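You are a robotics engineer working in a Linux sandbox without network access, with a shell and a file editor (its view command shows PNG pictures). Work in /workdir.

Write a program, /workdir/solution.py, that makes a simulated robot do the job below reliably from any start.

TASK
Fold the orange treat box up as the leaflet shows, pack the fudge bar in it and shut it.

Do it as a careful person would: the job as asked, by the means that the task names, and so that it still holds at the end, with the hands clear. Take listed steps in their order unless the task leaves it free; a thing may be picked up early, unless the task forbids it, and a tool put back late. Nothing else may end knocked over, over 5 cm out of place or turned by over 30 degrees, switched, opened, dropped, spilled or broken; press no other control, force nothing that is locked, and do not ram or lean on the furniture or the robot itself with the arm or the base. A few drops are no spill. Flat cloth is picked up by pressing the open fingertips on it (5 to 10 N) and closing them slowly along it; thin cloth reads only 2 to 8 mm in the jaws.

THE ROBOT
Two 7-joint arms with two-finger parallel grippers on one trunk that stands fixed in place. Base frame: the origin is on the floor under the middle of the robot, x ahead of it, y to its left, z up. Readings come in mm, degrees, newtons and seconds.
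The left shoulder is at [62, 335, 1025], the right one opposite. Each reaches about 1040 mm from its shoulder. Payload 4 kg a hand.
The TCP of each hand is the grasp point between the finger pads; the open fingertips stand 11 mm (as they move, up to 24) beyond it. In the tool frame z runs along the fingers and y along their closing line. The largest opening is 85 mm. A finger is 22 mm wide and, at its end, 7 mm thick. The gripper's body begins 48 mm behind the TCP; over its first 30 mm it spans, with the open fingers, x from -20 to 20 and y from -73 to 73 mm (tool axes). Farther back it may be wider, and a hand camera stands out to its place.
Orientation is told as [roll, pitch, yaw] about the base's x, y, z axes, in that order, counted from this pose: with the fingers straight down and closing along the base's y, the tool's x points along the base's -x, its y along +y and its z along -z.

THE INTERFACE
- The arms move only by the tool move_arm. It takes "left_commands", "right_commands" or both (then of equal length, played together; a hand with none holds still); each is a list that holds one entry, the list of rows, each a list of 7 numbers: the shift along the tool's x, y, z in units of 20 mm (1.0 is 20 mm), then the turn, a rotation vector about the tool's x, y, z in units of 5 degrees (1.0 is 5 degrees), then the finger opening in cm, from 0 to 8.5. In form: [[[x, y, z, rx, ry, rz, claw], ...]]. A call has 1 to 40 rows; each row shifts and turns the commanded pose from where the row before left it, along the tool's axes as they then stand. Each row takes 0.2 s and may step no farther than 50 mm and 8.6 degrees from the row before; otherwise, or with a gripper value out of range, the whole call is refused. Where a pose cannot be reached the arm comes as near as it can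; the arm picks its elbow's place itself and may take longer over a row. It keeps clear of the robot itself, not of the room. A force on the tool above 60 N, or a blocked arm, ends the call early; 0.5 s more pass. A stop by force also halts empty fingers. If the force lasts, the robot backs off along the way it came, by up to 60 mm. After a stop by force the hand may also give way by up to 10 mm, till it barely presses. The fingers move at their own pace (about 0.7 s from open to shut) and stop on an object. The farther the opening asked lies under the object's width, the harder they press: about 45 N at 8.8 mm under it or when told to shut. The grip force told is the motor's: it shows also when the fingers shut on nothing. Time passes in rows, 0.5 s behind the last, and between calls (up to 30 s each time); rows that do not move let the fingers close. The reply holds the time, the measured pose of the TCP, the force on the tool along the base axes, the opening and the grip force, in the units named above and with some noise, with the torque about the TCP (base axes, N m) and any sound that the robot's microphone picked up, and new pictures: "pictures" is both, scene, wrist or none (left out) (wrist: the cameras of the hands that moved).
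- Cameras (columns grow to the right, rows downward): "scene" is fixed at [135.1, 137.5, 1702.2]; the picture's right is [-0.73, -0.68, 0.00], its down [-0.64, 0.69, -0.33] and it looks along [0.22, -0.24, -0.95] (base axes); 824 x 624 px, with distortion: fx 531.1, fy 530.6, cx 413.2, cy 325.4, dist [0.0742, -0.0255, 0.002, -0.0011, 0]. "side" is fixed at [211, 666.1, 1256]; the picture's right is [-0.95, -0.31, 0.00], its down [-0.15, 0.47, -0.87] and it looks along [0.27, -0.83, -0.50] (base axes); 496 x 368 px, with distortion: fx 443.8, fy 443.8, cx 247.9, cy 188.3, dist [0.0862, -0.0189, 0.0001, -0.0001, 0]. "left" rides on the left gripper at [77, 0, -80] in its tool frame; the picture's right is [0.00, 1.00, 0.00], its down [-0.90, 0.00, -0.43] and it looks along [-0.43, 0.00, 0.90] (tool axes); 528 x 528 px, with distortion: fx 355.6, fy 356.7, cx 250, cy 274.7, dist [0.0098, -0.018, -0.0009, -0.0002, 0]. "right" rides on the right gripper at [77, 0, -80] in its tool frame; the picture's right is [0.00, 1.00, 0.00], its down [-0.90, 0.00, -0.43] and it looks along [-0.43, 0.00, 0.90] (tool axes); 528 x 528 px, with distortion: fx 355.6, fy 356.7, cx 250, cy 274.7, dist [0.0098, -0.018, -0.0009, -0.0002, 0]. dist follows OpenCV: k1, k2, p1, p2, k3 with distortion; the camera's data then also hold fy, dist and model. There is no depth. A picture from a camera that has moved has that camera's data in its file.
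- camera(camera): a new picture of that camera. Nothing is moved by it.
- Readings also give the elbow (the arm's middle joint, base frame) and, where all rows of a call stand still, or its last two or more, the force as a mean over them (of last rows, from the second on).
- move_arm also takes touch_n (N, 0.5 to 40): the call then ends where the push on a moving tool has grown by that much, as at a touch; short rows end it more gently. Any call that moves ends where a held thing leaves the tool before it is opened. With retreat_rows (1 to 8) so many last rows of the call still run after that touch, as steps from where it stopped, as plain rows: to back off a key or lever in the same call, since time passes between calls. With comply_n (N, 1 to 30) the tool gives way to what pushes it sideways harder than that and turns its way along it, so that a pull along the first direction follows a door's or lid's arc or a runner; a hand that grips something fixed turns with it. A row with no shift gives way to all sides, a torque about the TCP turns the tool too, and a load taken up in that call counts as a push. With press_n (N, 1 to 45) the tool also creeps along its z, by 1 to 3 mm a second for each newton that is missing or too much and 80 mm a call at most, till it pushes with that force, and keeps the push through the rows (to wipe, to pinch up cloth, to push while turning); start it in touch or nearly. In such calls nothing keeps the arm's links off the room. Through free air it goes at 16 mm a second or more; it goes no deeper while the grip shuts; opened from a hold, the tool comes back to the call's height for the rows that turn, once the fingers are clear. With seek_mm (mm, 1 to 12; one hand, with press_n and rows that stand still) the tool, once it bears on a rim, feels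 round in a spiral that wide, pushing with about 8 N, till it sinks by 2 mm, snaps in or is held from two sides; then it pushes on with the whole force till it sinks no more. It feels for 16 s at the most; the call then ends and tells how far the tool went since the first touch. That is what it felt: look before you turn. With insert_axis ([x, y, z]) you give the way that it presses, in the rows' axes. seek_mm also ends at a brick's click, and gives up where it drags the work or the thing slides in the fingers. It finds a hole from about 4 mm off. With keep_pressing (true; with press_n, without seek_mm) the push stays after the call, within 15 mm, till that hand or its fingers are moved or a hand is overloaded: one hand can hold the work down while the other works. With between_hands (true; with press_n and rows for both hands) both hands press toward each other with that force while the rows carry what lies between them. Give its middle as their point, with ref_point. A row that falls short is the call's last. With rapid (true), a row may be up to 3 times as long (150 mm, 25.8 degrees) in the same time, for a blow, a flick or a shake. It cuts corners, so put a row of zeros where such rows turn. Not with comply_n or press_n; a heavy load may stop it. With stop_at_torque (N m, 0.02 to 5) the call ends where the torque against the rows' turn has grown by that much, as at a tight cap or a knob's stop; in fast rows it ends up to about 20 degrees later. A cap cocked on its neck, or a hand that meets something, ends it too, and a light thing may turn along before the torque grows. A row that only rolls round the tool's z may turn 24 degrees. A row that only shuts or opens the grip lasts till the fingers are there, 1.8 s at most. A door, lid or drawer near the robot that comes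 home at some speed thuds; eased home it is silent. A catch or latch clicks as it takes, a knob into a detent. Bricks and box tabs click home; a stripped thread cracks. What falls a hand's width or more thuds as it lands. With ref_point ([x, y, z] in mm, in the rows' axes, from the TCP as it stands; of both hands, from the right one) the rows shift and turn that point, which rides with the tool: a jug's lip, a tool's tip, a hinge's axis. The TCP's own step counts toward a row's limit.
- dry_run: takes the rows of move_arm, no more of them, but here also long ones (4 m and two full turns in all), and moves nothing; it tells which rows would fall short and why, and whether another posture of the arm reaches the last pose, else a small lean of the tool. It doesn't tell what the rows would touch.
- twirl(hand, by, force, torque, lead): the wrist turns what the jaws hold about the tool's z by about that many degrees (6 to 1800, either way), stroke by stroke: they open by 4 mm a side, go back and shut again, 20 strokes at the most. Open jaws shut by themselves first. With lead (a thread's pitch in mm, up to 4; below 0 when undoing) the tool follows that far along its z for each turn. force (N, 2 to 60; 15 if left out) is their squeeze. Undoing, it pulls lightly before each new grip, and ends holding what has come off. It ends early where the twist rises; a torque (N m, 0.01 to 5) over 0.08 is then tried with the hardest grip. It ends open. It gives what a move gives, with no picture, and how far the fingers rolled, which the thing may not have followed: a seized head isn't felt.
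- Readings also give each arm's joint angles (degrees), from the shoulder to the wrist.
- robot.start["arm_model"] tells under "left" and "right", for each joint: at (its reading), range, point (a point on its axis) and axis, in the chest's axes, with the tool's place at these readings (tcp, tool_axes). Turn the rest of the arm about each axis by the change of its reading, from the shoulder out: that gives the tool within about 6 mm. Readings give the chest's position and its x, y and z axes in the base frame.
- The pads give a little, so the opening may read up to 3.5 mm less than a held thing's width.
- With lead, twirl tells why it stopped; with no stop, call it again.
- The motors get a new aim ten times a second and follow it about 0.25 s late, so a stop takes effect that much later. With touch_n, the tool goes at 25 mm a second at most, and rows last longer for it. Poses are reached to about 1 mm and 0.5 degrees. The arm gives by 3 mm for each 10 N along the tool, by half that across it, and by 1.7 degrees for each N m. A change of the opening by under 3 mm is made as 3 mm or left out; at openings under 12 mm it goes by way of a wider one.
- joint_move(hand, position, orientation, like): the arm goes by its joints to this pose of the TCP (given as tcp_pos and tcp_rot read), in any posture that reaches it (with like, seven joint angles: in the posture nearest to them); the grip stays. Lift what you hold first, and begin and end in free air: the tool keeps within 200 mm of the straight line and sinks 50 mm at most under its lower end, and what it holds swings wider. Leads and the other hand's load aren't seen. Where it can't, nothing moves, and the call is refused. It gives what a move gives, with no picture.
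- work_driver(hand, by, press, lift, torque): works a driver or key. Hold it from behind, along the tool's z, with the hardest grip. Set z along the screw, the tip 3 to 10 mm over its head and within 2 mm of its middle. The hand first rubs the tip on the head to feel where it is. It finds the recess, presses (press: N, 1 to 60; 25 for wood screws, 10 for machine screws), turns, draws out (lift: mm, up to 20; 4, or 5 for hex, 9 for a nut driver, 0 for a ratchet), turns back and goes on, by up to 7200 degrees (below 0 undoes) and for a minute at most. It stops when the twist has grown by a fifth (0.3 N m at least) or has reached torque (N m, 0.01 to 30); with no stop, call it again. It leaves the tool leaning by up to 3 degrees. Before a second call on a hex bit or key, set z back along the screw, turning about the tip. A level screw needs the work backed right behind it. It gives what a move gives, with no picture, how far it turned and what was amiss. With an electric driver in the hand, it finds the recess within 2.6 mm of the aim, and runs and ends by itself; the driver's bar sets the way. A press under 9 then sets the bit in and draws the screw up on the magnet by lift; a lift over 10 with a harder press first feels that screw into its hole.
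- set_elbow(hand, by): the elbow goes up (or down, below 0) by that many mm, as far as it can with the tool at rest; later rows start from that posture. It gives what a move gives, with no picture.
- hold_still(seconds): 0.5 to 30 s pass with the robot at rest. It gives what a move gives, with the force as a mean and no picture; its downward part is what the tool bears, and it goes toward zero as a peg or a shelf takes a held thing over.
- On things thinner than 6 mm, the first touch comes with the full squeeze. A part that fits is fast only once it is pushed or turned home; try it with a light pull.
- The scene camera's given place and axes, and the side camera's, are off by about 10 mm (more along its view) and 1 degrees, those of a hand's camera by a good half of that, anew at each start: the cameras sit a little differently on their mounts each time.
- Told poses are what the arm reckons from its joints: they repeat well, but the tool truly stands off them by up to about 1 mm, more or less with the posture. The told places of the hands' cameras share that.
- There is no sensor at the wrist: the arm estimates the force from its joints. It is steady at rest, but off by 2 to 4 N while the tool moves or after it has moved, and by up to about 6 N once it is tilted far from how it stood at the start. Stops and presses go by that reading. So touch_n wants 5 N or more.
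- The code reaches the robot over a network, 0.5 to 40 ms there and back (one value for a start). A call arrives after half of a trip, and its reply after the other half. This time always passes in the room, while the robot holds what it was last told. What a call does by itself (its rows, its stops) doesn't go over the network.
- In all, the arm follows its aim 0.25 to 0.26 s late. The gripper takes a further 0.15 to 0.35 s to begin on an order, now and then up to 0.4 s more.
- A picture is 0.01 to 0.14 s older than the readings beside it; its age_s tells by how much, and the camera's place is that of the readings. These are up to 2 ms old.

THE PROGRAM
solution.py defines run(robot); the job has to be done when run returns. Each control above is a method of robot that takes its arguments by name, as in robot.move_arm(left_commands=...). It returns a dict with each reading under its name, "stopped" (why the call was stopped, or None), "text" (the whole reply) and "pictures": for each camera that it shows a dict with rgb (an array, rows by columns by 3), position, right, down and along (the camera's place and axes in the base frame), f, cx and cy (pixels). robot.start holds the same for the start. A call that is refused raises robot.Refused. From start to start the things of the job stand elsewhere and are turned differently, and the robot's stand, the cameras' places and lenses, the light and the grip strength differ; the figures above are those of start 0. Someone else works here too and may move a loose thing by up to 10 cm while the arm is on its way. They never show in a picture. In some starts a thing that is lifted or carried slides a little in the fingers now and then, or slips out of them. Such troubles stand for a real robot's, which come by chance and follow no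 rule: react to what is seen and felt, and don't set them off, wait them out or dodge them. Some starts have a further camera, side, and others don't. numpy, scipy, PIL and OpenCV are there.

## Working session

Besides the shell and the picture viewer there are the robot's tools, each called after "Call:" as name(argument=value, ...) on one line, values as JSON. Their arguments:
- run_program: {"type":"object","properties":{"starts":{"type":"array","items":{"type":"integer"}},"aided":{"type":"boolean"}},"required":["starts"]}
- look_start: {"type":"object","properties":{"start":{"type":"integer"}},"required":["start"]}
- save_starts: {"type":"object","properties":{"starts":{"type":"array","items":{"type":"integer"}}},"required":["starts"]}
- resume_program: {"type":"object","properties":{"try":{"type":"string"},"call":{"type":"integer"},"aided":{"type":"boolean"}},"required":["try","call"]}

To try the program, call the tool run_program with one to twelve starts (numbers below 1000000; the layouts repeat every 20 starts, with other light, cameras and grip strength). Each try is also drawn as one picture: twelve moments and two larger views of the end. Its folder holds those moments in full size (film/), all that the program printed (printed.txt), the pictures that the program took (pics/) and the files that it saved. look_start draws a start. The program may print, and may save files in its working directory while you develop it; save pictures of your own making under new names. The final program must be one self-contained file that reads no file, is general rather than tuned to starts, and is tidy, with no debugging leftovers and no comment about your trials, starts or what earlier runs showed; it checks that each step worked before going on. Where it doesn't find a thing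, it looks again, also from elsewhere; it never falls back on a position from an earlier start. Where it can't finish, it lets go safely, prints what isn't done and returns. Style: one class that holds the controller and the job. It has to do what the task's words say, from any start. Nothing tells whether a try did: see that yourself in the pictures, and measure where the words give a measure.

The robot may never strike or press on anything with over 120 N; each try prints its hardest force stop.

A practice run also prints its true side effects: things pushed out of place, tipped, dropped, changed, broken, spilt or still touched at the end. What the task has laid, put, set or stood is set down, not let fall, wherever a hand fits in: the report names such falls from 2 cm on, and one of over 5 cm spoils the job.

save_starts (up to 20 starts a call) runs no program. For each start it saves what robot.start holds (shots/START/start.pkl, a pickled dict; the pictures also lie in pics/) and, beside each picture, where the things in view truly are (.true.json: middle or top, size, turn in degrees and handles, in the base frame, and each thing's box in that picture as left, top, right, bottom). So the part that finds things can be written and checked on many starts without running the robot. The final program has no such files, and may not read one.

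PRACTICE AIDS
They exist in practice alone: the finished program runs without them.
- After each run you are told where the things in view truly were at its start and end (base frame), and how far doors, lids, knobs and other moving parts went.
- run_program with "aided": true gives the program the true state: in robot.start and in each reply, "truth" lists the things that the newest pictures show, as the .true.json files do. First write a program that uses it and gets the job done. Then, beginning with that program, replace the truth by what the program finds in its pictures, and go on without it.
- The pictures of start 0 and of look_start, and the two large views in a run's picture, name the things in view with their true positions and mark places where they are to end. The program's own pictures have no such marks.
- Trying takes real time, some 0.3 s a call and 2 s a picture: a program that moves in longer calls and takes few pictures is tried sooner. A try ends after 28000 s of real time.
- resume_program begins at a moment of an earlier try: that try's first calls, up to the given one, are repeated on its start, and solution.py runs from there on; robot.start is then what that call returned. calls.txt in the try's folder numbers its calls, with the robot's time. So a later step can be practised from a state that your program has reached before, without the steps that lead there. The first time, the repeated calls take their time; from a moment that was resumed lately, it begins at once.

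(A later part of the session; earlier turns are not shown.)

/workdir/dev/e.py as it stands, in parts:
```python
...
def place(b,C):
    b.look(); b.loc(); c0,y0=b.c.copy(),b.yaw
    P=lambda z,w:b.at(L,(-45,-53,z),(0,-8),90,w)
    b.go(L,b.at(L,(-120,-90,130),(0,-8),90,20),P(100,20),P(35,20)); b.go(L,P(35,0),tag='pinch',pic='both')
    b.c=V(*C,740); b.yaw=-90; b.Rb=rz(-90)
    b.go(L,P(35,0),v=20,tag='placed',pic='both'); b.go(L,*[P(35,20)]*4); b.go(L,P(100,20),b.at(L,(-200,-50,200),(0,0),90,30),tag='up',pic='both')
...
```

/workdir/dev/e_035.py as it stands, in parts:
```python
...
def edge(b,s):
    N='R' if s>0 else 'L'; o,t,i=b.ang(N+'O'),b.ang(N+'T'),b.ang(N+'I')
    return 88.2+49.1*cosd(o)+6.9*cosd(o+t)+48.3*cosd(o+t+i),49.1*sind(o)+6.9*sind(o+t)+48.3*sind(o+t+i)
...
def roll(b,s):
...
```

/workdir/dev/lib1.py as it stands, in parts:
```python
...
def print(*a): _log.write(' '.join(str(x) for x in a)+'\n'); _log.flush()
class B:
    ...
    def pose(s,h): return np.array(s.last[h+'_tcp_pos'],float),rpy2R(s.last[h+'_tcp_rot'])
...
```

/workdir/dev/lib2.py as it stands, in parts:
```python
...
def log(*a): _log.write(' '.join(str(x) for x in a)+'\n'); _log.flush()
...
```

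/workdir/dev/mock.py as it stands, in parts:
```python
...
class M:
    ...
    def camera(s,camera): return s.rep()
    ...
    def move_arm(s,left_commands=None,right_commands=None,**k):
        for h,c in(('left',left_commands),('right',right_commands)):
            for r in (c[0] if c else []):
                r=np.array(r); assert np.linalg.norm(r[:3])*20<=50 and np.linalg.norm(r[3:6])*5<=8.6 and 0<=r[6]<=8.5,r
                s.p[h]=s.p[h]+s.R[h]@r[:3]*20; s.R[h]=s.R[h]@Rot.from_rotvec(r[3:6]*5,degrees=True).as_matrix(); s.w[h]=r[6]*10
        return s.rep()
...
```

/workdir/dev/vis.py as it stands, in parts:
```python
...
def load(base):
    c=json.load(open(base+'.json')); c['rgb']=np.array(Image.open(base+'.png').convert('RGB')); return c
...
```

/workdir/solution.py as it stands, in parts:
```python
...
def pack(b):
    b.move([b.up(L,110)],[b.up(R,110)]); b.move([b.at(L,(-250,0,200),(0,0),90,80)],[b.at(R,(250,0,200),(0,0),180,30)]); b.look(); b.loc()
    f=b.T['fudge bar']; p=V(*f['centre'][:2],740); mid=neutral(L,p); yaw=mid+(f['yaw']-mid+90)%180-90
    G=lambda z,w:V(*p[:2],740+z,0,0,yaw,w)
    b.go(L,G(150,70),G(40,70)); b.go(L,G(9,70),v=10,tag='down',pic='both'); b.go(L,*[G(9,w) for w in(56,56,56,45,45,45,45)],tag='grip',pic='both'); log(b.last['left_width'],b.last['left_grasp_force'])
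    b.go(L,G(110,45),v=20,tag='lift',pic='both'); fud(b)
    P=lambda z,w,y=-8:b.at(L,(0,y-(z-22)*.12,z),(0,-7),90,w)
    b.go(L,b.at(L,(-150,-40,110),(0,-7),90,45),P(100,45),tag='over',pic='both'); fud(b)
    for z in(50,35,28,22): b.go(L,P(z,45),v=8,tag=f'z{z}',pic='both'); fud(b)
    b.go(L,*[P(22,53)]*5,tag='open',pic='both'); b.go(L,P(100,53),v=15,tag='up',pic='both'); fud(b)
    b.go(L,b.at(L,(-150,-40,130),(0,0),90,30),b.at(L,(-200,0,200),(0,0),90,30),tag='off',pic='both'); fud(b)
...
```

View /workdir/dev/m.png

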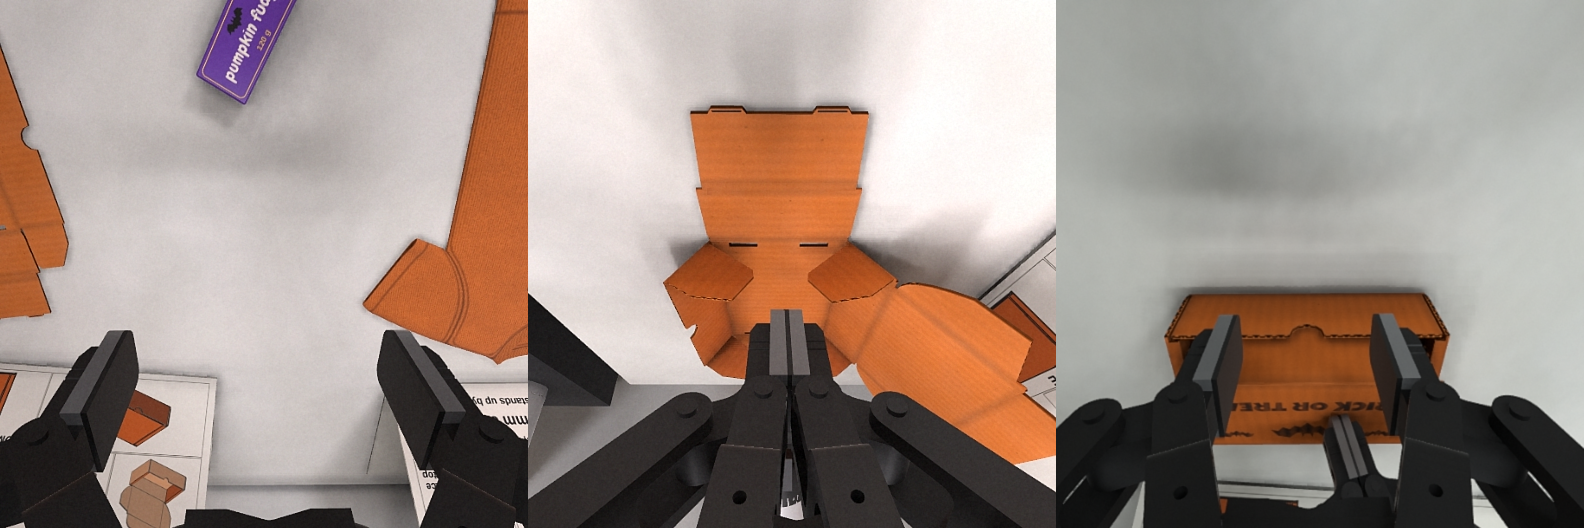

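```bash
mkdir -p /workdir/src && cd /workdir/src && cat > a_geom.py <<'E'
"""Folds the flat treat box up, packs the fudge bar in it and shuts it.

Lengths are in mm, angles in degrees. The box frame lies on the table under the middle of the
box's floor: x runs to the right, y toward the lid. Side 1 is the right one, side -1 the left.

A hand pose is [x, y, z of the fingertips, lean toward x, lean toward y, yaw, opening].
A state is a dict of the box's place, its hinge angles and the hand cameras' mounting errors.
"""
import itertools
import re

import cv2
import numpy as np
from scipy.spatial.transform import Rotation

LEFT, RIGHT = 'left', 'right'
HAND = {-1: LEFT, 1: RIGHT}
SHOULDER = {LEFT: (62, 335), RIGHT: (62, -335)}
POSTURE = [0, 20, -25, 88, 10, 74]      # elbow up, wrist unbent; the last joint is added to it
WRIST_REACH = 700                       # from the shoulder
FINGERS_DOWN = np.diag([-1.0, 1.0, -1.0])
MOUNT = {hand: [(hand, k) for k in range(6)] for hand in HAND.values()}

CARD = 2.8                              # thickness
FUDGE = (100, 48, 22)
SQUARE = -90                            # the box's yaw with its lid away from the robot
WORK_DEPTH = 390                        # of the strip along the table's edge that the work keeps to
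RAISING_Y = -70                         # where the front and back walls are raised
FOLDING_PLACE = (487, 0)                # where both arms have room for the later folds
CELL = 4                                # of the table map
MAP_X, MAP_Y = np.arange(100, 900, CELL), np.arange(-560, 480, CELL)


def vec(*values):
    return np.array(values, float)


def sin(angle):
    return np.sin(np.radians(angle))


def cos(angle):
    return np.cos(np.radians(angle))


def bearing(x, y):
    return np.degrees(np.arctan2(y, x))


def wrap(angle, turn=360):
    return (angle + turn / 2) % turn - turn / 2


def arc(start, end, step):
    """Angles from just past start to end, at most step apart."""
    return np.linspace(start, end, int(np.ceil(abs(end - start) / step)) + 1)[1:]


def rotation(x, y, z):
    """The matrix of a rotation vector."""
    return cv2.Rodrigues(np.radians(vec(x, y, z)))[0]


# ---------------------------------------------------------------------------------- the hands

def tip_length(opening):
    """How far the fingertips stand beyond the TCP."""
    return np.sqrt(57.5 ** 2 - (opening / 2 - 5.5) ** 2) - 33


def tool_axes(pose):
    return rotation(-pose[4], pose[3], 0) @ rotation(0, 0, pose[5]) @ FINGERS_DOWN


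def tcp(pose):
    return pose[:3] - tool_axes(pose)[:, 2] * tip_length(pose[6])


def easy_yaw(hand, place):
    """The yaw at which the last joint is in the middle of its range."""
    return bearing(*(place[:2] - vec(*SHOULDER[hand]))) + (180 if hand == LEFT else -180)


def row(start, end):
    """The move_arm row that leads from one pose to the next."""
    axes = tool_axes(start).T
    turn = Rotation.from_matrix(axes @ tool_axes(end)).as_rotvec(degrees=True)
    return np.r_[axes @ (tcp(end) - tcp(start)) / 20, turn / 5, end[6] / 10].tolist()


# ------------------------------------------------------------------------------------ the box

def cut_panels():
    """The flat blank: each panel's parent, hinge point, outward direction and outline."""
    def mirrored(half):
        return half + [(-x, y) for x, y in reversed(half) if x]

    def upright(half):
        return half + [(x, -y) for x, y in reversed(half)]

    panels = {
        'floor': (None, (0, 0), (0, 0), mirrored([(88.2, -52.5), (88.2, 52.5)])),
        'front': ('floor', (0, -52.5), (0, -1),
                  mirrored([(85, -52.5), (85, -101.5), (11, -101.5), (8, -94), (0, -90.5)])),
        'back': ('floor', (0, 52.5), (0, 1), mirrored([(85, 52.5), (85, 101.6)])),
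        'lid': ('back', (0, 101.6), (0, 1), mirrored([(77, 101.6), (77, 203.2)])),
        'tuck': ('lid', (0, 203.2), (0, 1),
                 mirrored([(71, 203.2), (71, 226), (68.3, 236), (61, 243.3), (51, 246)])),
    }
    ear = [(85, 55), (133, 55), (133, 84), (110, 99), (85, 100)]
    for side, name in HAND.items():
        for part, parent, hinge, outline in (
                ('front ear', 'front', 85, [(x, -y) for x, y in ear]),
                ('back ear', 'back', 85, ear),
                ('outer', 'floor', 88.2, upright([(88.2, 54), (137.3, 54)])),
                ('top', name + ' outer', 137.3, upright([(137.3, 50), (144.2, 50)])),
                ('inner', name + ' top', 144.2, upright([
                    (144.2, 47), (192.5, 47), (192.5, 38), (195.5, 36), (195.5, 19), (192.5, 17)])),
                ('wing', 'lid', 77, [(77, 104), (96, 115), (110, 131), (116, 148), (116, 185), (77, 197)])):
            panels[f'{name} {part}'] = (
                parent, (side * hinge, 0), (side, 0), [(side * x, y) for x, y in outline])
    return {name: (parent, vec(*hinge, 0), vec(*outward, 0), np.array(outline, float))
            for name, (parent, hinge, outward, outline) in panels.items()}


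def rim_samples(spacing=4):
    """Points along the panels' outlines: the panel's number, the place and the outward normal."""
    samples = []
    for number, (*_, outline) in enumerate(PANELS.values()):
        sense = np.sign(cv2.contourArea(outline.astype(np.float32), True))
        for start, end in zip(outline, np.roll(outline, -1, 0)):
            length = np.linalg.norm(end - start)
            along, count = (end - start) / length, int(length / spacing)
            samples += [(number, *(start + along * length * (k + 0.5) / count), 0,
                         sense * along[1], -sense * along[0], 0) for k in range(count)]
    samples = np.array(samples)
    return samples[:, 0].astype(int), samples[:, 1:4], samples[:, 4:]


PANELS = cut_panels()
HINGES = list(PANELS)[1:]
SLABS = [np.array([(x, y, z) for x, y in outline for z in (-CARD / 2, CARD / 2)])
         for *_, outline in PANELS.values()]
RIM_PANEL, RIM_POINT, RIM_NORMAL = rim_samples()


def panel_frames(state):
    """The rotations and shifts that take each panel from the flat drawing to the base frame."""
    frames = {'floor': (rotation(0, 0, state['yaw']), vec(state['x'], state['y'], state['z'] + CARD / 2))}
    for name in HINGES:
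        parent, hinge, outward, _ = PANELS[name]
        turn = rotation(outward[1] * state[name], -outward[0] * state[name], 0)
        axes, shift = frames[parent]
        frames[name] = axes @ turn, shift + axes @ (hinge - turn @ hinge)
    return [np.array(part) for part in zip(*frames.values())]


def box_solids(state):
    return [slab @ axes.T + shift for slab, axes, shift in zip(SLABS, *panel_frames(state))]


def fudge_solids(state):
    corners = np.array(list(itertools.product((-0.5, 0.5), (-0.5, 0.5), (0, 1)))) * FUDGE
    return [corners @ rotation(0, 0, state['yaw']).T + (state['x'], state['y'], state['z'])]


def filled(shape, outlines):
    """A mask with the convex hulls of these sets of (column, row) points filled in."""
    mask = np.zeros(shape, np.uint8)
    for points in outlines:
        hull = cv2.convexHull(np.round(np.clip(points, -3000, 3000) * 16).astype(np.int32))
        cv2.fillConvexPoly(mask, hull, 1, shift=4)
    return mask


def footprint(solids):
    """The cells of the table map that lie under these solids."""
    return filled((len(MAP_Y), len(MAP_X)), [(s[:, :2] - (MAP_X[0], MAP_Y[0])) / CELL for s in solids])


E
cat > b_vis.py <<'E'
# ------------------------------------------------------------------------------- the pictures

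def read_picture(hand, picture):
    """Adds to a hand camera's picture which of its pixels are card, fudge wrapper or bare table."""
    rgb = picture['rgb'].astype(np.float32) + 4
    blue = rgb[::4, ::4, 2]
    white = np.median(rgb[::4, ::4][blue >= np.percentile(blue, 65)], axis=0)
    r, g, b = np.log(cv2.GaussianBlur(rgb, (0, 0), 0.8) / white).transpose(2, 0, 1)
    card = (r - b > 0.75) & (r - g > 0.33) & (r > -2)
    fudge = (b - g > 0.16) & (b > -1.7)
    light = (b > -1.3) & (r - b < 0.4) & ~fudge
    view = dict(picture, hand=hand, blue=rgb[..., 2] / white[2].item(),
                axes=np.array([picture[k] for k in ('right', 'down', 'along')], float))
    for name, mask in (('card', card), ('fudge', fudge), ('light', light)):
        view[name] = mask.astype(np.float32)
    return view


def project(view, state, points):
    """The pixels at which a view shows these points of the base frame."""
    mount = [state[key] for key in MOUNT[view['hand']]]
    local = ((points - view['position']) @ view['axes'].T - mount[:3]) @ rotation(*mount[3:])
    depth = np.maximum(local[..., 2], 1)
    x, y = local[..., 0] / depth, local[..., 1] / depth
    k1, k2, p1, p2, k3 = view['dist']
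    r2 = np.minimum(x * x + y * y, 1.3)
    gain = 1 + r2 * (k1 + r2 * (k2 + r2 * k3)) + 2 * np.clip(p1 * y + p2 * x, -0.01, 0.01)
    return np.stack([view['f'] * (x * gain + p2 * r2) + view['cx'],
                     view['fy'] * (y * gain + p1 * r2) + view['cy']], -1)


def sample(image, pixels):
    pixels = np.clip(pixels, -1e4, 1e4).astype(np.float32)
    return cv2.remap(image, pixels[..., 0], pixels[..., 1], cv2.INTER_LINEAR)


def silhouette(view, state, solids, shrink=1):
    pixels = (project(view, state, np.vstack(solids)) + 0.5) / shrink - 0.5
    shape = [size // shrink for size in view['blue'].shape]
    return filled(shape, np.split(pixels, np.cumsum([len(s) for s in solids[:-1]], dtype=int)))


def map_table(views, state, height=0):
    """For each cell of a level plane, the share of views that show card, fudge and bare table."""
    cells = np.stack([*np.meshgrid(MAP_X, MAP_Y), np.full((len(MAP_Y), len(MAP_X)), state['z'] + height)], -1)
    votes = {name: 0 for name in ('card', 'fudge', 'light')}
    for view in views:
        pixels = project(view, state, cells)
        votes = {name: total + sample(view[name], pixels) for name, total in votes.items()}
    seen = np.maximum(sum(votes.values()), 1)
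    return {name: total / seen for name, total in votes.items()}


def match_outline(evidence, solids, state, yaws):
    """The place and yaw at which a shape fills most of what the map shows of it and is bare
    around; with a score from 0 to 1."""
    half, best = 70, dict(score=-np.inf)
    padded = cv2.copyMakeBorder(evidence, half, half, half, half, cv2.BORDER_CONSTANT)
    for yaw in yaws:
        parts = solids(dict(state, x=0, y=0, yaw=yaw))
        inside = filled((2 * half + 1,) * 2, [s[:, :2] / CELL + half for s in parts])
        ring = cv2.dilate(inside, np.ones((9, 9), np.uint8)) - inside
        scores = cv2.matchTemplate(padded, np.float32(inside / inside.sum() - ring / ring.sum()), cv2.TM_CCORR)
        _, score, _, (column, line) = cv2.minMaxLoc(scores)
        if score > best['score']:
            best = dict(score=score, x=float(MAP_X[column]), y=float(MAP_Y[line]), yaw=float(yaw))
    return best.pop('score'), best


def search(views, state, solids, colour, grids, shrink=2):
    """Tries each grid of values in turn and keeps those whose silhouette holds most of a colour.
    Where the pictures can't tell, a value stays near what it was."""
    evidence = [cv2.resize(view[colour] - view['light'], None, fx=1 / shrink, fy=1 / shrink,
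                           interpolation=cv2.INTER_AREA) for view in views]
    expected = state

    def merit(trial, keys):
        parts = solids(trial)
        held = sum(np.vdot(silhouette(view, trial, parts, shrink), e) for view, e in zip(views, evidence))
        return held * shrink ** 2 - sum(abs(trial[key] - expected[key]) for key in keys)

    for grid in grids:
        trials = [state] + [{**state, **dict(zip(grid, values))} for values in itertools.product(*grid.values())]
        state = max(trials, key=lambda trial: merit(trial, grid))
    return state


def match_edges(view, state, reach):
    """Pairs the points on the box's silhouette with the card's edges up to reach pixels away.
    Gives the paired points' panels, places, normals in the picture and edge pixels, and the
    number of points that should have had an edge."""
    axes, shifts = panel_frames(state)
    axes = axes[RIM_PANEL]
    points = np.einsum('nij,nj->ni', axes, RIM_POINT) + shifts[RIM_PANEL]
    outward, face = np.einsum('nij,nj->ni', axes, RIM_NORMAL), axes[:, :, 2]
    pixels = project(view, state, points)
    along, out, up = (project(view, state, points + step) - pixels
                      for step in (np.cross(face, outward), outward, face))
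    normal = along[:, ::-1] * (1, -1) / np.maximum(np.linalg.norm(along, axis=1), 1e-6)[:, None]
    normal *= np.sign((normal * out).sum(1))[:, None]
    lift = np.sign((normal * up).sum(1))[:, None] * CARD / 2
    pixels += lift * up

    mask = silhouette(view, state, box_solids(state))
    free = ~sample(mask, pixels[:, None] + normal[:, None] * vec(2.5, 4, 7)[:, None]).any(1)
    offsets = np.arange(-reach - 5, reach + 5.1, 0.5)
    line = pixels[:, None] + normal[:, None] * offsets[:, None]
    blue, card, light = (sample(view[name], line) for name in ('blue', 'card', 'light'))
    middle = np.arange(10, len(offsets) - 10)
    slope = np.gradient(cv2.GaussianBlur(blue, (5, 1), 0), axis=1)
    is_edge = (np.maximum(card[:, middle - 5], card[:, middle - 10]) * light[:, middle + 6] > 0.4) & (
        slope[:, middle] >= np.maximum(slope[:, middle - 1], slope[:, middle + 1]))
    strength = slope[:, middle] * is_edge / (1 + (offsets[middle] / reach) ** 2)
    found = np.flatnonzero(free & (strength.max(1) > 0.015))
    peak = middle[strength[found].argmax(1)]
    before, at, after = (slope[found, peak + k] for k in (-1, 0, 1))
    offset = offsets[peak] + 0.25 * (after - before) / np.maximum(2 * at - before - after, 1e-6)
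    in_sight = free & ((card + light)[:, [0, -1]].min(1) > 0.5)
    return (RIM_PANEL[found], RIM_POINT[found] + lift[found] * (0, 0, 1), normal[found],
            pixels[found] + normal[found] * offset[:, None]), max(in_sight.sum(), len(found))


def fit(views, state, spread, reaches=(12, 8, 5, 3, 3)):
    """Adjusts the values named in spread, each by about that much at most, till the box's
    silhouette lies on the card's edges. Gives the state and the share of the outline that fits."""
    keys, expected = list(spread), state
    stiffness = 1 / vec(*spread.values()) ** 2
    for reach in reaches:
        matches, counts = zip(*(match_edges(view, state, reach) for view in views))

        def misses(trial):
            axes, shifts = panel_frames(trial)
            return np.concatenate([
                ((project(view, trial, np.einsum('nij,nj->ni', axes[panel], point) + shifts[panel]) - edge)
                 * normal).sum(1) for view, (panel, point, normal, edge) in zip(views, matches)])

        miss = misses(state)
        slopes = np.array([(misses({**state, key: state[key] + 0.1}) - miss) / 0.1 for key in keys])
        drift, step = vec(*(state[key] - expected[key] for key in keys)), np.zeros(len(keys))
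        for _ in range(4):
            weighted = slopes / (1 + ((miss + step @ slopes) * 3 / reach) ** 2)
            step = -np.linalg.solve(weighted @ slopes.T + np.diag(stiffness), weighted @ miss + stiffness * drift)
        state = {**state, **{key: state[key] + change for key, change in zip(keys, step)}}
    return state, (abs(misses(state)) < 1.5).sum() / max(sum(counts), 60)


E
cat > ../dev/t1.py <<'E'
import sys,json,pickle,time
src=open('/workdir/src/a_geom.py').read()+open('/workdir/src/b_vis.py').read(); exec(src)
from PIL import Image
ims=[]
for i in range(20):
    s=pickle.load(open(f'/workdir/shots/{i}/start.pkl','rb'))
    T={t['name']:t for t in json.load(open(f'/workdir/shots/{i}/pics/000_scene.true.json'))['things']}; b=T['orange treat box']
    st=dict(x=0,y=0,z=740,yaw=0,**{h:0 for h in HINGES}); st.update({k:0 for h in MOUNT for k in MOUNT[h]})
    views=[read_picture(h,s['pictures'][h]) for h in (LEFT,RIGHT)]
    t=time.time(); m=map_table(views,st); sc,p=match_outline(m['card']-m['light'],box_solids,st,range(-180,180,5)); t1=time.time()
    st.update(p); sp=dict(x=20,y=20,yaw=8,z=3); sp.update({k:4 if k[1]<3 else .4 for h in MOUNT for k in MOUNT[h]})
    st,q=fit(views,st,sp,(14,10,6,4,3,3))
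    print(i,f"{sc:.2f} err {st['x']-b['centre'][0]:.1f} {st['y']-b['centre'][1]:.1f} {wrap(st['yaw']-b['yaw']):.1f} z {st['z']:.1f} q {q:.2f}  t {t1-t:.1f} {time.time()-t1:.1f}")
E
python3 ../dev/t1.py
```

```text
0 0.77 err -3.2 -4.1 0.1 z 742.4 q 0.90  t 0.2 0.1
1 1.59 err -0.0 -0.7 0.2 z 734.0 q 0.94  t 0.1 0.1
2 1.51 err -7.0 -1.6 0.2 z 739.8 q 0.90  t 0.1 0.1
3 1.25 err -4.0 -3.7 0.2 z 738.6 q 0.87  t 0.1 0.1
4 1.71 err 5.2 1.1 -0.1 z 737.7 q 0.89  t 0.1 0.1
5 1.35 err 3.8 -3.8 0.8 z 740.3 q 0.95  t 0.1 0.1
6 1.63 err 1.7 -3.0 0.0 z 740.1 q 0.92  t 0.1 0.1
7 1.48 err -6.1 -2.7 0.6 z 740.6 q 0.94  t 0.1 0.1
8 1.24 err 1.8 -3.7 0.8 z 736.0 q 0.88  t 0.1 0.1
9 1.69 err -2.5 1.1 0.2 z 739.5 q 0.89  t 0.1 0.1
10 1.67 err 0.2 1.3 -0.3 z 741.1 q 0.89  t 0.1 0.1
11 1.71 err 7.7 3.6 -0.4 z 741.4 q 0.87  t 0.1 0.1
12 1.77 err 1.1 4.3 0.6 z 743.5 q 0.90  t 0.1 0.1
13 1.50 err 1.5 0.1 0.4 z 737.3 q 0.87  t 0.1 0.1
14 1.75 err 3.7 -3.5 -0.4 z 738.3 q 0.88  t 0.2 0.1
15 1.56 err 0.0 -5.7 -0.2 z 736.5 q 0.90  t 0.1 0.1
16 1.53 err -4.6 -5.8 0.1 z 738.8 q 0.83  t 0.1 0.1
17 1.18 err -7.4 -1.4 -0.5 z 740.2 q 0.82  t 0.1 0.1
18 1.69 err -1.6 -3.7 0.1 z 736.8 q 0.91  t 0.1 0.1
19 1.43 err -4.1 2.5 -0.0 z 740.0 q 0.87  t 0.1 0.1
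```

```bash
cd /workdir && grep -h -i -E "held thing|out of reach|click|touch" runs/*/log.txt | sed 's/.*|//' | sed -E 's/[a-zA-Z]+=-?[0-9]+ //g; s/box\[[^]]*\] -?[0-9]+ t[0-9]+//' | sort | uniq -c | sort -rn | head -20 | cut -c1-330; cat runs/022_start1/log.txt | /bin/sed 's/  */ /g' | cut -c1-170 | grep -E "rel|off|look|e180|out " | head -30
```

```text
      3   heard: click, click
      2   stopped in row 3 (right hand): the held thing left the tool; the commanded pose is now the measured one
      2   stopped in row 3 (left hand): the held thing left the tool; the commanded pose is now the measured one
      1  box [445.0, -81.0, 742.0] -108.0 t0 left hand out of reach, approached as far as the arm can: row 13 (row 13: joint 6 at its end (1 is at the shoulder); short by 3.0 mm and 5.0 degrees)
      1  box [407.0, -74.0, 741.0] -106.0 t0 stopped in row 3 (right hand): the held thing left the tool; the commanded pose is now the measured one
      1  box [384.0, -68.0, 742.0] -106.0 t0 stopped in row 3 (right hand): the held thing left the tool; the commanded pose is now the measured one
      1  box [379.0, -68.0, 741.0] -106.0 t0  stopped in row 8 (right hand): the held thing left the tool; the commanded pose is now the measured one
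      1   stopped in row 7 (right hand): the held thing left the tool; the commanded pose is now the measured one
      1   stopped in row 5 (right hand): the held thing left the tool; the commanded pose is now the measured one
      1   stopped in row 2 (left hand): the held thing left the tool; the commanded pose is now the measured one
      1   right hand out of reach, approached as far as the arm can: row 5 (row 5: joint 4 at its end (1 is at the shoulder); short by 20.0 mm and 0.0 degrees)
      1   right hand out of reach, approached as far as the arm can: row 4 (row 4: joint 4, 7 at its end (1 is at the shoulder); short by 24.0 mm and 0.0 degrees)
      1   right hand out of reach, approached as far as the arm can: row 4 (row 4: joint 4 at its end (1 is at the shoulder); short by 20.0 mm and 0.0 degrees)
      1   right hand out of reach, approached as far as the arm can: row 3 (row 3: joint 4, 7 at its end (1 is at the shoulder); short by 5.0 mm and 0.0 degrees)
      1   right hand out of reach, approached as far as the arm can: row 2 (row 2: the arm would meet the other arm; short by 5.0 mm and 0.0 degrees)
      1   right hand out of reach, approached as far as the arm can: row 1 (row 1: joint 4, 7 at its end (1 is at the shoulder); short by 19.0 mm and 0.0 degrees)
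      1   right hand out of reach, approached as far as the arm can: row 1 (row 1: joint 4 at its end (1 is at the shoulder); short by 22.0 mm and 0.0 degrees)
5 rel L e[-0.3 -0.4 -0.9] r0.2 F[ 1 1 -1] w50 (r F[ 0 -1 24]) | box[-1 4 16] 0 t17 B=16 LO=2 RO=2
6 off R e[0.1 0.2 0. ] r0.2 F[-1 -1 -2] w0 | box[-0 -1 1] 0 t0 B=16
12 rel L e[-0.6 -0.7 -0.7] r0.3 F[0 1 0] w0 R e[-0.1 -0.4 14.8] r0.7 F[ 6 -3 31] w0 | box[-0 1 1] 0 t0 F=15 B=16
16 rel L e[ 0.4 0.6 -1.4] r0.4 F[ 0 1 -1] w0 (r F[ 5 -3 31]) | box[-0 0 1] 0 t0 F=69 B=16
17 off R e[-0.1 -0. 0.5] r0.2 F[ 0 -1 -1] w0 | box[-0 0 2] 0 t0 F=69 B=16
look box[-0 0 2] 0 t0 F=69 B=16
24 rel (l F[-5 -1 27]) R e[-0.2 0.1 -0. ] r0.2 F[ 1 0 -1] w0 | box[1 -1 2] 0 t0 F=69 B=65
26 off L e[-0.2 -0.2 -1.5] r0.2 F[ 0 1 -1] w0 R e[-0.5 0.1 0.1] r0.3 F[ 0 -1 1] w0 | box[1 -1 2] 0 t0 
look box[1 -1 2] 0 t0 
look box[-2 0 1] 0 t0 F=69
36 e180 (l F[-2 -3 23]) J[ 48 42 21 110 -14 13 -111] R e[-0.6 -1. 1.1] r0.4 F[ 1 -3 -1] w0 | box[1 2 4] 0 t2 F=69 B=43 rbe=162 LO=2
37 out (l F[-3 -4 23]) R e[0.3 0.1 1.3] r0.2 F[ 0 -1 -1] w0 | box[1 2 1] 0 t0 F=69 B=47 rbe=82
40 e180 (l F[-2 -3 22]) R e[0.7 0. 0.9] r0.1 F[1 2 0] w0 | box[1 2 1] 0 t0 F=51 B=47 rfe=172 rbe=82
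41 out (l F[-3 -3 24]) R e[-0.6 0.2 0.9] r0.0 F[ 1 -1 -1] w0 | box[1 2 1] 0 t0 F=53 B=47 rfe=88 rbe=82
42 off L e[ 0.2 0.4 -1.7] r0.2 F[0 0 0] w0 | box[0 2 2] 0 t0 F=53 rfe=88 rbe=82
look box[0 2 2] 0 t0 F=53 rfe=88 rbe=82
47 e180 L e[-0.4 -0.7 -2.2] r0.4 F[ 1 0 -1] w0 (r F[ 1 -4 21]) | box[0 1 4] 0 t2 F=53 B=49 lbe=168 rfe=88 rbe=82 RO=2
48 out L e[-0.6 0.1 -1.2] r0.3 F[1 0 0] w0 (r F[ 1 -4 21]) | box[0 1 1] 0 t0 F=53 B=49 lbe=88 rfe=88 rbe=82
51 e180 L e[-1.5 -0. -1.2] r0.2 F[0 2 1] w0 (r F[ 0 -3 21]) | box[0 1 1] 0 t0 F=52 B=49 lfe=172 lbe=88 rfe=88 rbe=82
52 out L e[-0.3 -0.5 -1.6] r0.2 F[1 1 0] w0 (r F[ 0 -3 21]) | box[0 1 1] 0 t0 F=53 B=49 lfe=88 lbe=88 rfe=88 rbe=82
53 off R e[0.1 1. 0.9] r0.2 F[ 0 0 -2] w0 | box[0 1 2] 0 t0 F=53 lfe=88 lbe=88 rfe=88 rbe=82
```

```bash
cd /workdir && for r in 034 035; do cat runs/${r}_start1/log.txt | sed 's/  */ /g; s/[LR] e\[[^]]*\] r[0-9.]* //g' | cut -c1-190 | grep -E "rel|off|look|press|clamp|above" | head -14; done
```

```text
look box[0 0 2] 0 t0 lfe=88 lbe=88 rfe=88 rbe=82
10 rel (l F[-4 -6 28]) F[-1 1 1] w71 | box[0 0 1] 0 t0 F=53 B=49 lfe=88 lbe=88 rfe=88 rbe=82 RI=47
look box[0 0 1] 0 t0 F=53 B=49 lfe=88 lbe=88 rfe=88 rbe=82 RI=47
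19 rel (l F[-4 -5 26]) F[0 1 1] w0 | box[1 1 1] 0 t0 F=53 B=49 lfe=88 lbe=88 rfe=88 rbe=82 RO=29 RT=37 RI=21
look box[-0 -0 1] 0 t0 F=53 B=49 lfe=88 lbe=88 rfe=88 rbe=82 RO=29 RT=37 RI=21
28 rel F[0 0 0] w70 (r F[ 3 -7 33]) | box[0 0 1] 0 t0 F=53 B=49 lfe=88 lbe=88 rfe=88 rbe=82 LT=3 LI=43 RO=29 RT=37 RI=25
look box[0 0 1] 0 t0 F=53 B=49 lfe=88 lbe=88 rfe=88 rbe=82 LT=3 LI=43 RO=29 RT=37 RI=25
37 rel F[1 1 0] w0 (r F[ 2 -6 32]) | box[-1 1 1] 0 t0 F=54 B=49 lfe=88 lbe=88 rfe=88 rbe=82 LO=29 LT=35 LI=20 RO=29 RT=37 RI=25
look box[0 -0 1] 0 t0 F=54 B=49 lfe=88 rfe=88 rbe=82 LO=29 LT=35 LI=20 RO=29 RT=37 RI=25
42 clamp F[1 0 6] w17 | box[0 1 2] 0 t0 F=86 B=89 lfe=87 lbe=90 LO=29 LT=35 LI=20 RT=37 RI=25
47 above (l F[0 0 6]) F[1 0 1] w0 | box[-2 0 1] 0 t0 B=87 lfe=89 lbe=92 rfe=90 rbe=90 LO=29 LT=35 LI=20 RO=90 RT=71 RI=108
48 press F[ 2 -5 29] w0 | box[-2 0 1] 0 t0 B=88 lfe=89 lbe=92 rfe=90 rbe=90 LO=29 LT=35 LI=20 RO=90 RT=90 RI=91 heard: click, click
50 off F[ 0 0 -1] w20 (r F[ 0 -2 16]) | box[-2 0 1] 0 t0 F=88 B=88 lfe=88 rfe=90 rbe=90 LI=20 RO=90 RT=91 RI=90
56 above F[1 0 0] w0 (r F[-1 -1 13]) | box[-0 0 1] 0 t0 lfe=88 lbe=88 rfe=89 rbe=89 LO=38 LT=46 LI=72 RO=90 RT=91 RI=89
look box[36 489 1] 0 t0 F=88 lfe=90 lbe=90 rfe=90 rbe=90 LO=90 LT=65 LI=63 RO=90 RT=91 RI=90
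7 above F[ 1 1 -1] w0 (r F[-1 -1 13]) | box[-0 1 2] 0 t0 lfe=90 lbe=90 rfe=89 rbe=89 LO=90 LT=72 LI=107 RO=90 RT=94 RI=87
8 press F[-2 -6 26] w0 (r F[-1 0 12]) | box[-0 1 1] 0 t0 lfe=90 lbe=90 rfe=89 rbe=89 LO=91 LT=92 LI=89 RO=90 RT=94 RI=87 heard: click, click
10 off F[ 1 0 -1] w0 F[ 0 -1 -1] w0 RESYNC | box[-0 1 1] 0 t0 lfe=89 lbe=89 rfe=89 rbe=89 LO=89 LT=91 LI=88 RO=89 RT=92 RI=87
```

```bash
cd /workdir/src && cat > c_ctl.py <<'E'
class BoxFolder:
    """The controller and the job. A step that goes wrong raises RuntimeError."""

    def __init__(self, robot):
        self.robot, self.reply = robot, robot.start
        self.aim = {hand: vec(0, 0, 0, 0, 0, 0, 85) for hand in HAND.values()}
        self.state = dict.fromkeys([*HINGES, *MOUNT[LEFT], *MOUNT[RIGHT]], 0.0)
        self.state.update(x=400.0, y=0.0, z=740.0, yaw=SQUARE)      # first guesses, to be measured
        self.table = dict.fromkeys(HAND.values(), self.state['z'])  # its height as each arm reckons it
        self.edge = None            # x of the table's near edge
        self.bare = None            # map of the free table
        self.fudge = None           # its x, y, z and yaw
        self.views = []
        self.task = 'finding the box and the fudge bar'
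        self.read_aims()

    # ------------------------------------------------------------------------------- moving

    def measured(self, hand):
        """The pose in which the hand stands, with the yaw and opening in keeping with its aim."""
        pose = self.aim[hand].copy()
        axes = Rotation.from_euler('xyz', self.reply[hand + '_tcp_rot'], degrees=True).as_matrix() @ FINGERS_DOWN
        sideways = max(np.hypot(*axes[:2, 2]), 1e-9)
        pose[3:5] = -axes[:2, 2] / sideways * bearing(-axes[2, 2], sideways)
        upright = rotation(pose[4], -pose[3], 0) @ axes @ FINGERS_DOWN
        pose[5] += wrap(bearing(*upright[:2, 0]) - pose[5])
        pose[:3] = self.reply[hand + '_tcp_pos'] + axes[:, 2] * tip_length(pose[6])
        return pose

    def read_aims(self):
        self.aim = {hand: self.measured(hand) for hand in self.aim}

    def force(self, hand):
        return np.array(self.reply[hand + '_wrist_force'], float)

    def table_pose(self, hand, point, lean=(0, 0), yaw=0, opening=0):
        """A pose from a point of the base frame whose z counts from the table."""
        point = vec(point[0], point[1], point[2] + self.table[hand])
        easy = easy_yaw(hand, point)
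        return vec(*point, *lean, easy + wrap(yaw - easy), opening)

    def pose(self, hand, point, lean=(0, 0), spin=0, opening=0, tool_point=(0, 0, 0), box=None):
        """The pose that has a point of the tool, counted from between the fingertips, at a point of
        the box frame. At spin 0 the camera is toward the box's front, at 90 toward its right."""
        box = box or self.state
        axes = rotation(0, 0, box['yaw'])
        pose = self.table_pose(hand, axes @ vec(*point) + (box['x'], box['y'], 0), axes[:2, :2] @ vec(*lean),
                               spin + box['yaw'] - SQUARE, opening)
        pose[:3] -= tool_axes(pose) @ vec(*tool_point)
        return pose

    def move(self, left=(), right=(), step=35, turn=8, carrying=False, **options):
        """Leads the hands through lists of poses, in rows of at most step and turn. Card that slides
        from the fingers is no reason to stop. Tells whether a touch ended the move."""
        paths = {hand: list(path) for hand, path in ((LEFT, left), (RIGHT, right)) if len(path)}
        tracks = {hand: [self.aim[hand]] for hand in paths}
        for k in range(max(map(len, paths.values()))):
            legs = {hand: (tracks[hand][-1], path[min(k, len(path) - 1)]) for hand, path in paths.items()}
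            count = max(max(1, np.linalg.norm(b[:3] - a[:3]) / step, np.linalg.norm(tcp(b) - tcp(a)) / 48,
                            (np.linalg.norm(b[3:5] - a[3:5]) + abs(b[5] - a[5])) / turn) for a, b in legs.values())
            for hand, (a, b) in legs.items():
                tracks[hand] += list(np.linspace(a, b, int(np.ceil(count)) + 1)[1:])
        total = len(next(iter(tracks.values()))) - 1
        for first in range(0, total, 40):
            last = min(first + 40, total)
            rows = {hand + '_commands': [[row(*track[k:k + 2]) for k in range(first, last)]]
                    for hand, track in tracks.items()}
            self.reply = self.robot.move_arm(**rows, **options)
            stopped, short = self.reply['stopped'], 'out of reach' in self.reply['text']
            if not stopped and not short:
                self.aim.update({hand: track[last] for hand, track in tracks.items()})
                continue
            number = re.search(r'row (\d+)', self.reply['text'])
            reached = min(first + int(number.group(1)), last) if number else last
            rest = {hand: tracks[hand][reached:] if hand in tracks else [aim] for hand, aim in self.aim.items()}
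            self.aim.update({hand: rest[hand][0] for hand in rest})
            self.aim.update({hand: self.measured(hand) for hand in (rest if stopped else tracks)})
            if stopped and 'held thing' in stopped and not carrying:
                return self.move(**rest, step=step, turn=turn, **options)
            if stopped and 'touch_n' in options:
                return True
            raise RuntimeError(stopped or 'a pose is out of reach')
        return False

    def go(self, hand, *poses, **options):
        return self.move(**{hand: poses}, **options)

    def approach(self, **paths):
        """Turns the hands where they are, brings them over the box, and makes sure that the box is
        still where it was seen."""
        self.move(**{hand: [np.r_[self.aim[hand][:5], path[0][5:]]] for hand, path in paths.items()})
        self.move(**paths)
        if self.box_has_moved(list(paths)):
            raise RuntimeError('the box has been moved')

    def take_posture(self, hand, pose):
        """Goes by the joints into the standard posture at a pose in free air."""
        last_joint = (easy_yaw(hand, pose) - pose[5]) * (1 if hand == LEFT else -1)
        orientation = Rotation.from_matrix(tool_axes(pose) @ FINGERS_DOWN).as_euler('xyz', degrees=True)
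        self.reply = self.robot.joint_move(hand=hand, position=tcp(pose).tolist(), orientation=orientation.tolist(),
                                           like=POSTURE + [float(last_joint)])
        self.aim[hand] = pose
        if self.reply['stopped']:
            self.read_aims()
            raise RuntimeError(self.reply['stopped'])

    def lookouts(self, x, y, apart=130, height=270):
        """The poses from which the hands' cameras look at a spot from its left and right."""
        return {hand: self.table_pose(hand, (x, y - side * apart, height), (0, -side * 12), side * 90, 85)
                for side, hand in HAND.items()}

    def withdraw(self, poses):
        """Lifts both hands and brings them to these poses."""
        paths = {}
        for hand, pose in poses.items():
            lifted = self.aim[hand].copy()
            lifted[2] = max(lifted[2], self.table[hand] + 150)
            paths[hand] = [lifted, np.r_[pose[:5], lifted[5], pose[6]]]
        try:
            self.move(**paths)
        except RuntimeError:
            if min(aim[2] for aim in self.aim.values()) < self.state['z'] + 140:
                raise
        for hand, pose in poses.items():
            self.take_posture(hand, pose)

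    def let_go(self):
        """Opens the fingers a little and draws each hand back along them."""
        for hand in sorted(self.aim, key=lambda hand: -self.aim[hand][2]):
            pose = self.measured(hand)
            if pose[2] < self.table[hand] + 200:
                pose[2] += 3
                pose[6] = min(85, self.reply[hand + '_width'] + 16)
                away = np.r_[pose[:3] - tool_axes(pose)[:, 2] * 50 + (0, 0, 30), pose[3:]]
                try:
                    self.go(hand, *[pose] * 4, away, step=15)
                except (RuntimeError, self.robot.Refused):
                    pass

    def feel_table(self, poses):
        """Lowers the shut fingertips at these poses on the table and notes its height."""
        def at(heights):
            return {hand: [np.r_[pose[:2], heights[hand], pose[3:]]] for hand, pose in poses.items()}

        self.move(**at({hand: self.table[hand] + 20 for hand in poses}))
        if not self.move(**at({hand: self.table[hand] - 25 for hand in poses}), step=3, touch_n=7):
            raise RuntimeError('the table is not where it was seen')
        self.move(**at({hand: self.aim[hand][2] - 4 for hand in poses}), step=2)
        for hand in poses:
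            self.table[hand] = self.measured(hand)[2]
        self.state['z'] = np.mean(list(self.table.values()))
        self.move(**at({hand: self.table[hand] + 40 for hand in poses}))

    # ------------------------------------------------------------------------------ looking

    def photograph(self, hands=(LEFT, RIGHT)):
        return [read_picture(hand, self.robot.camera(camera=hand)['pictures'][hand]) for hand in hands]

    def box_has_moved(self, hands):
        return False

    def survey(self):
        """Finds the blank, the fudge bar and the free table."""
        height = self.state['z'] + 340
        self.move(**{hand: [np.r_[aim[:2], max(aim[2], height), aim[3:]]] for hand, aim in self.aim.items()})
        poses = self.lookouts(400, 0, 320, 340)
        for hand in sorted(poses, key=lambda hand: np.linalg.norm(poses[hand][:2] - self.aim[hand][:2])):
            self.take_posture(hand, poses[hand])
        views = self.photograph()
        for x, y in ((330, -80), (540, -80), (400, 100), (400, -220)):
            self.withdraw(self.lookouts(x, y, 130, 320))
            views += self.photograph()
            if self.find_blank(views, mounts=True):
                break
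        else:
            raise RuntimeError('the flat box is nowhere to be seen')
        self.table = dict.fromkeys(self.table, self.state['z'])
        self.views = views
        seen = map_table(views, self.state)
        blank = footprint(box_solids(self.state))
        top = np.maximum(seen['light'], blank)[abs(MAP_Y) < 260].mean(0)
        rise = np.convolve(top, [1] * 8 + [-1] * 8, 'valid')
        self.edge = MAP_X[7 + rise.argmax()] + CELL / 2
        self.find_fudge()
        movable = cv2.dilate(blank | footprint(fudge_solids(self.fudge)), np.ones((11, 11), np.uint8))
        self.bare = (((seen['light'] > 0.7) | (movable > 0)) & (MAP_X > self.edge)
                     & (MAP_X < self.edge + WORK_DEPTH)).astype(np.uint8)
        room = cv2.distanceTransform(self.bare & (1 - movable), cv2.DIST_L2, 3) * CELL
        spots = {}
        for side, hand in HAND.items():
            lines, columns = np.nonzero((room > 25) & (side * (MAP_Y[:, None] + 70) < -100) & (MAP_X > 360))
            best = np.hypot(MAP_X[columns] - 420, MAP_Y[lines] + 70 + side * 120).argmin()
            spots[hand] = self.table_pose(hand, (MAP_X[columns[best]], MAP_Y[lines[best]], 150), yaw=side * 90)
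        self.move(**{hand: [pose] for hand, pose in spots.items()})
        self.feel_table(spots)
        self.look()

    def find_blank(self, views, mounts=False):
        """Looks for the flat blank all over the table; on the way it can adjust the cameras' mounts."""
        seen = map_table(views, self.state)
        score, place = match_outline(seen['card'] - seen['light'], box_solids, self.state, range(-180, 180, 5))
        spread = dict(x=20, y=20, yaw=8)
        if mounts:
            spread.update({key: 4 if key[1] < 3 else 0.4 for keys in MOUNT.values() for key in keys}, z=10)
        state, share = fit(views, {**self.state, **place}, spread, (14, 10, 6, 4, 3, 3))
        if score > 1.2 and share > 0.6:
            self.state = state
        return score > 1.2 and share > 0.6

    def calibrate(self):
        """Fits the cameras' mounts to pictures of the flat blank, taken with the hands turned
        every way."""
        self.look()
        views = list(self.views)
        for turn in (100, 200):
            self.move(**{hand: [self.table_pose(
                hand, (self.state['x'] + 20 - 60 * sin(turn), self.state['y'] - side * 135, 290),
                (-10 * sin(turn), -side * 5), side * (90 + turn), 85)] for side, hand in HAND.items()})
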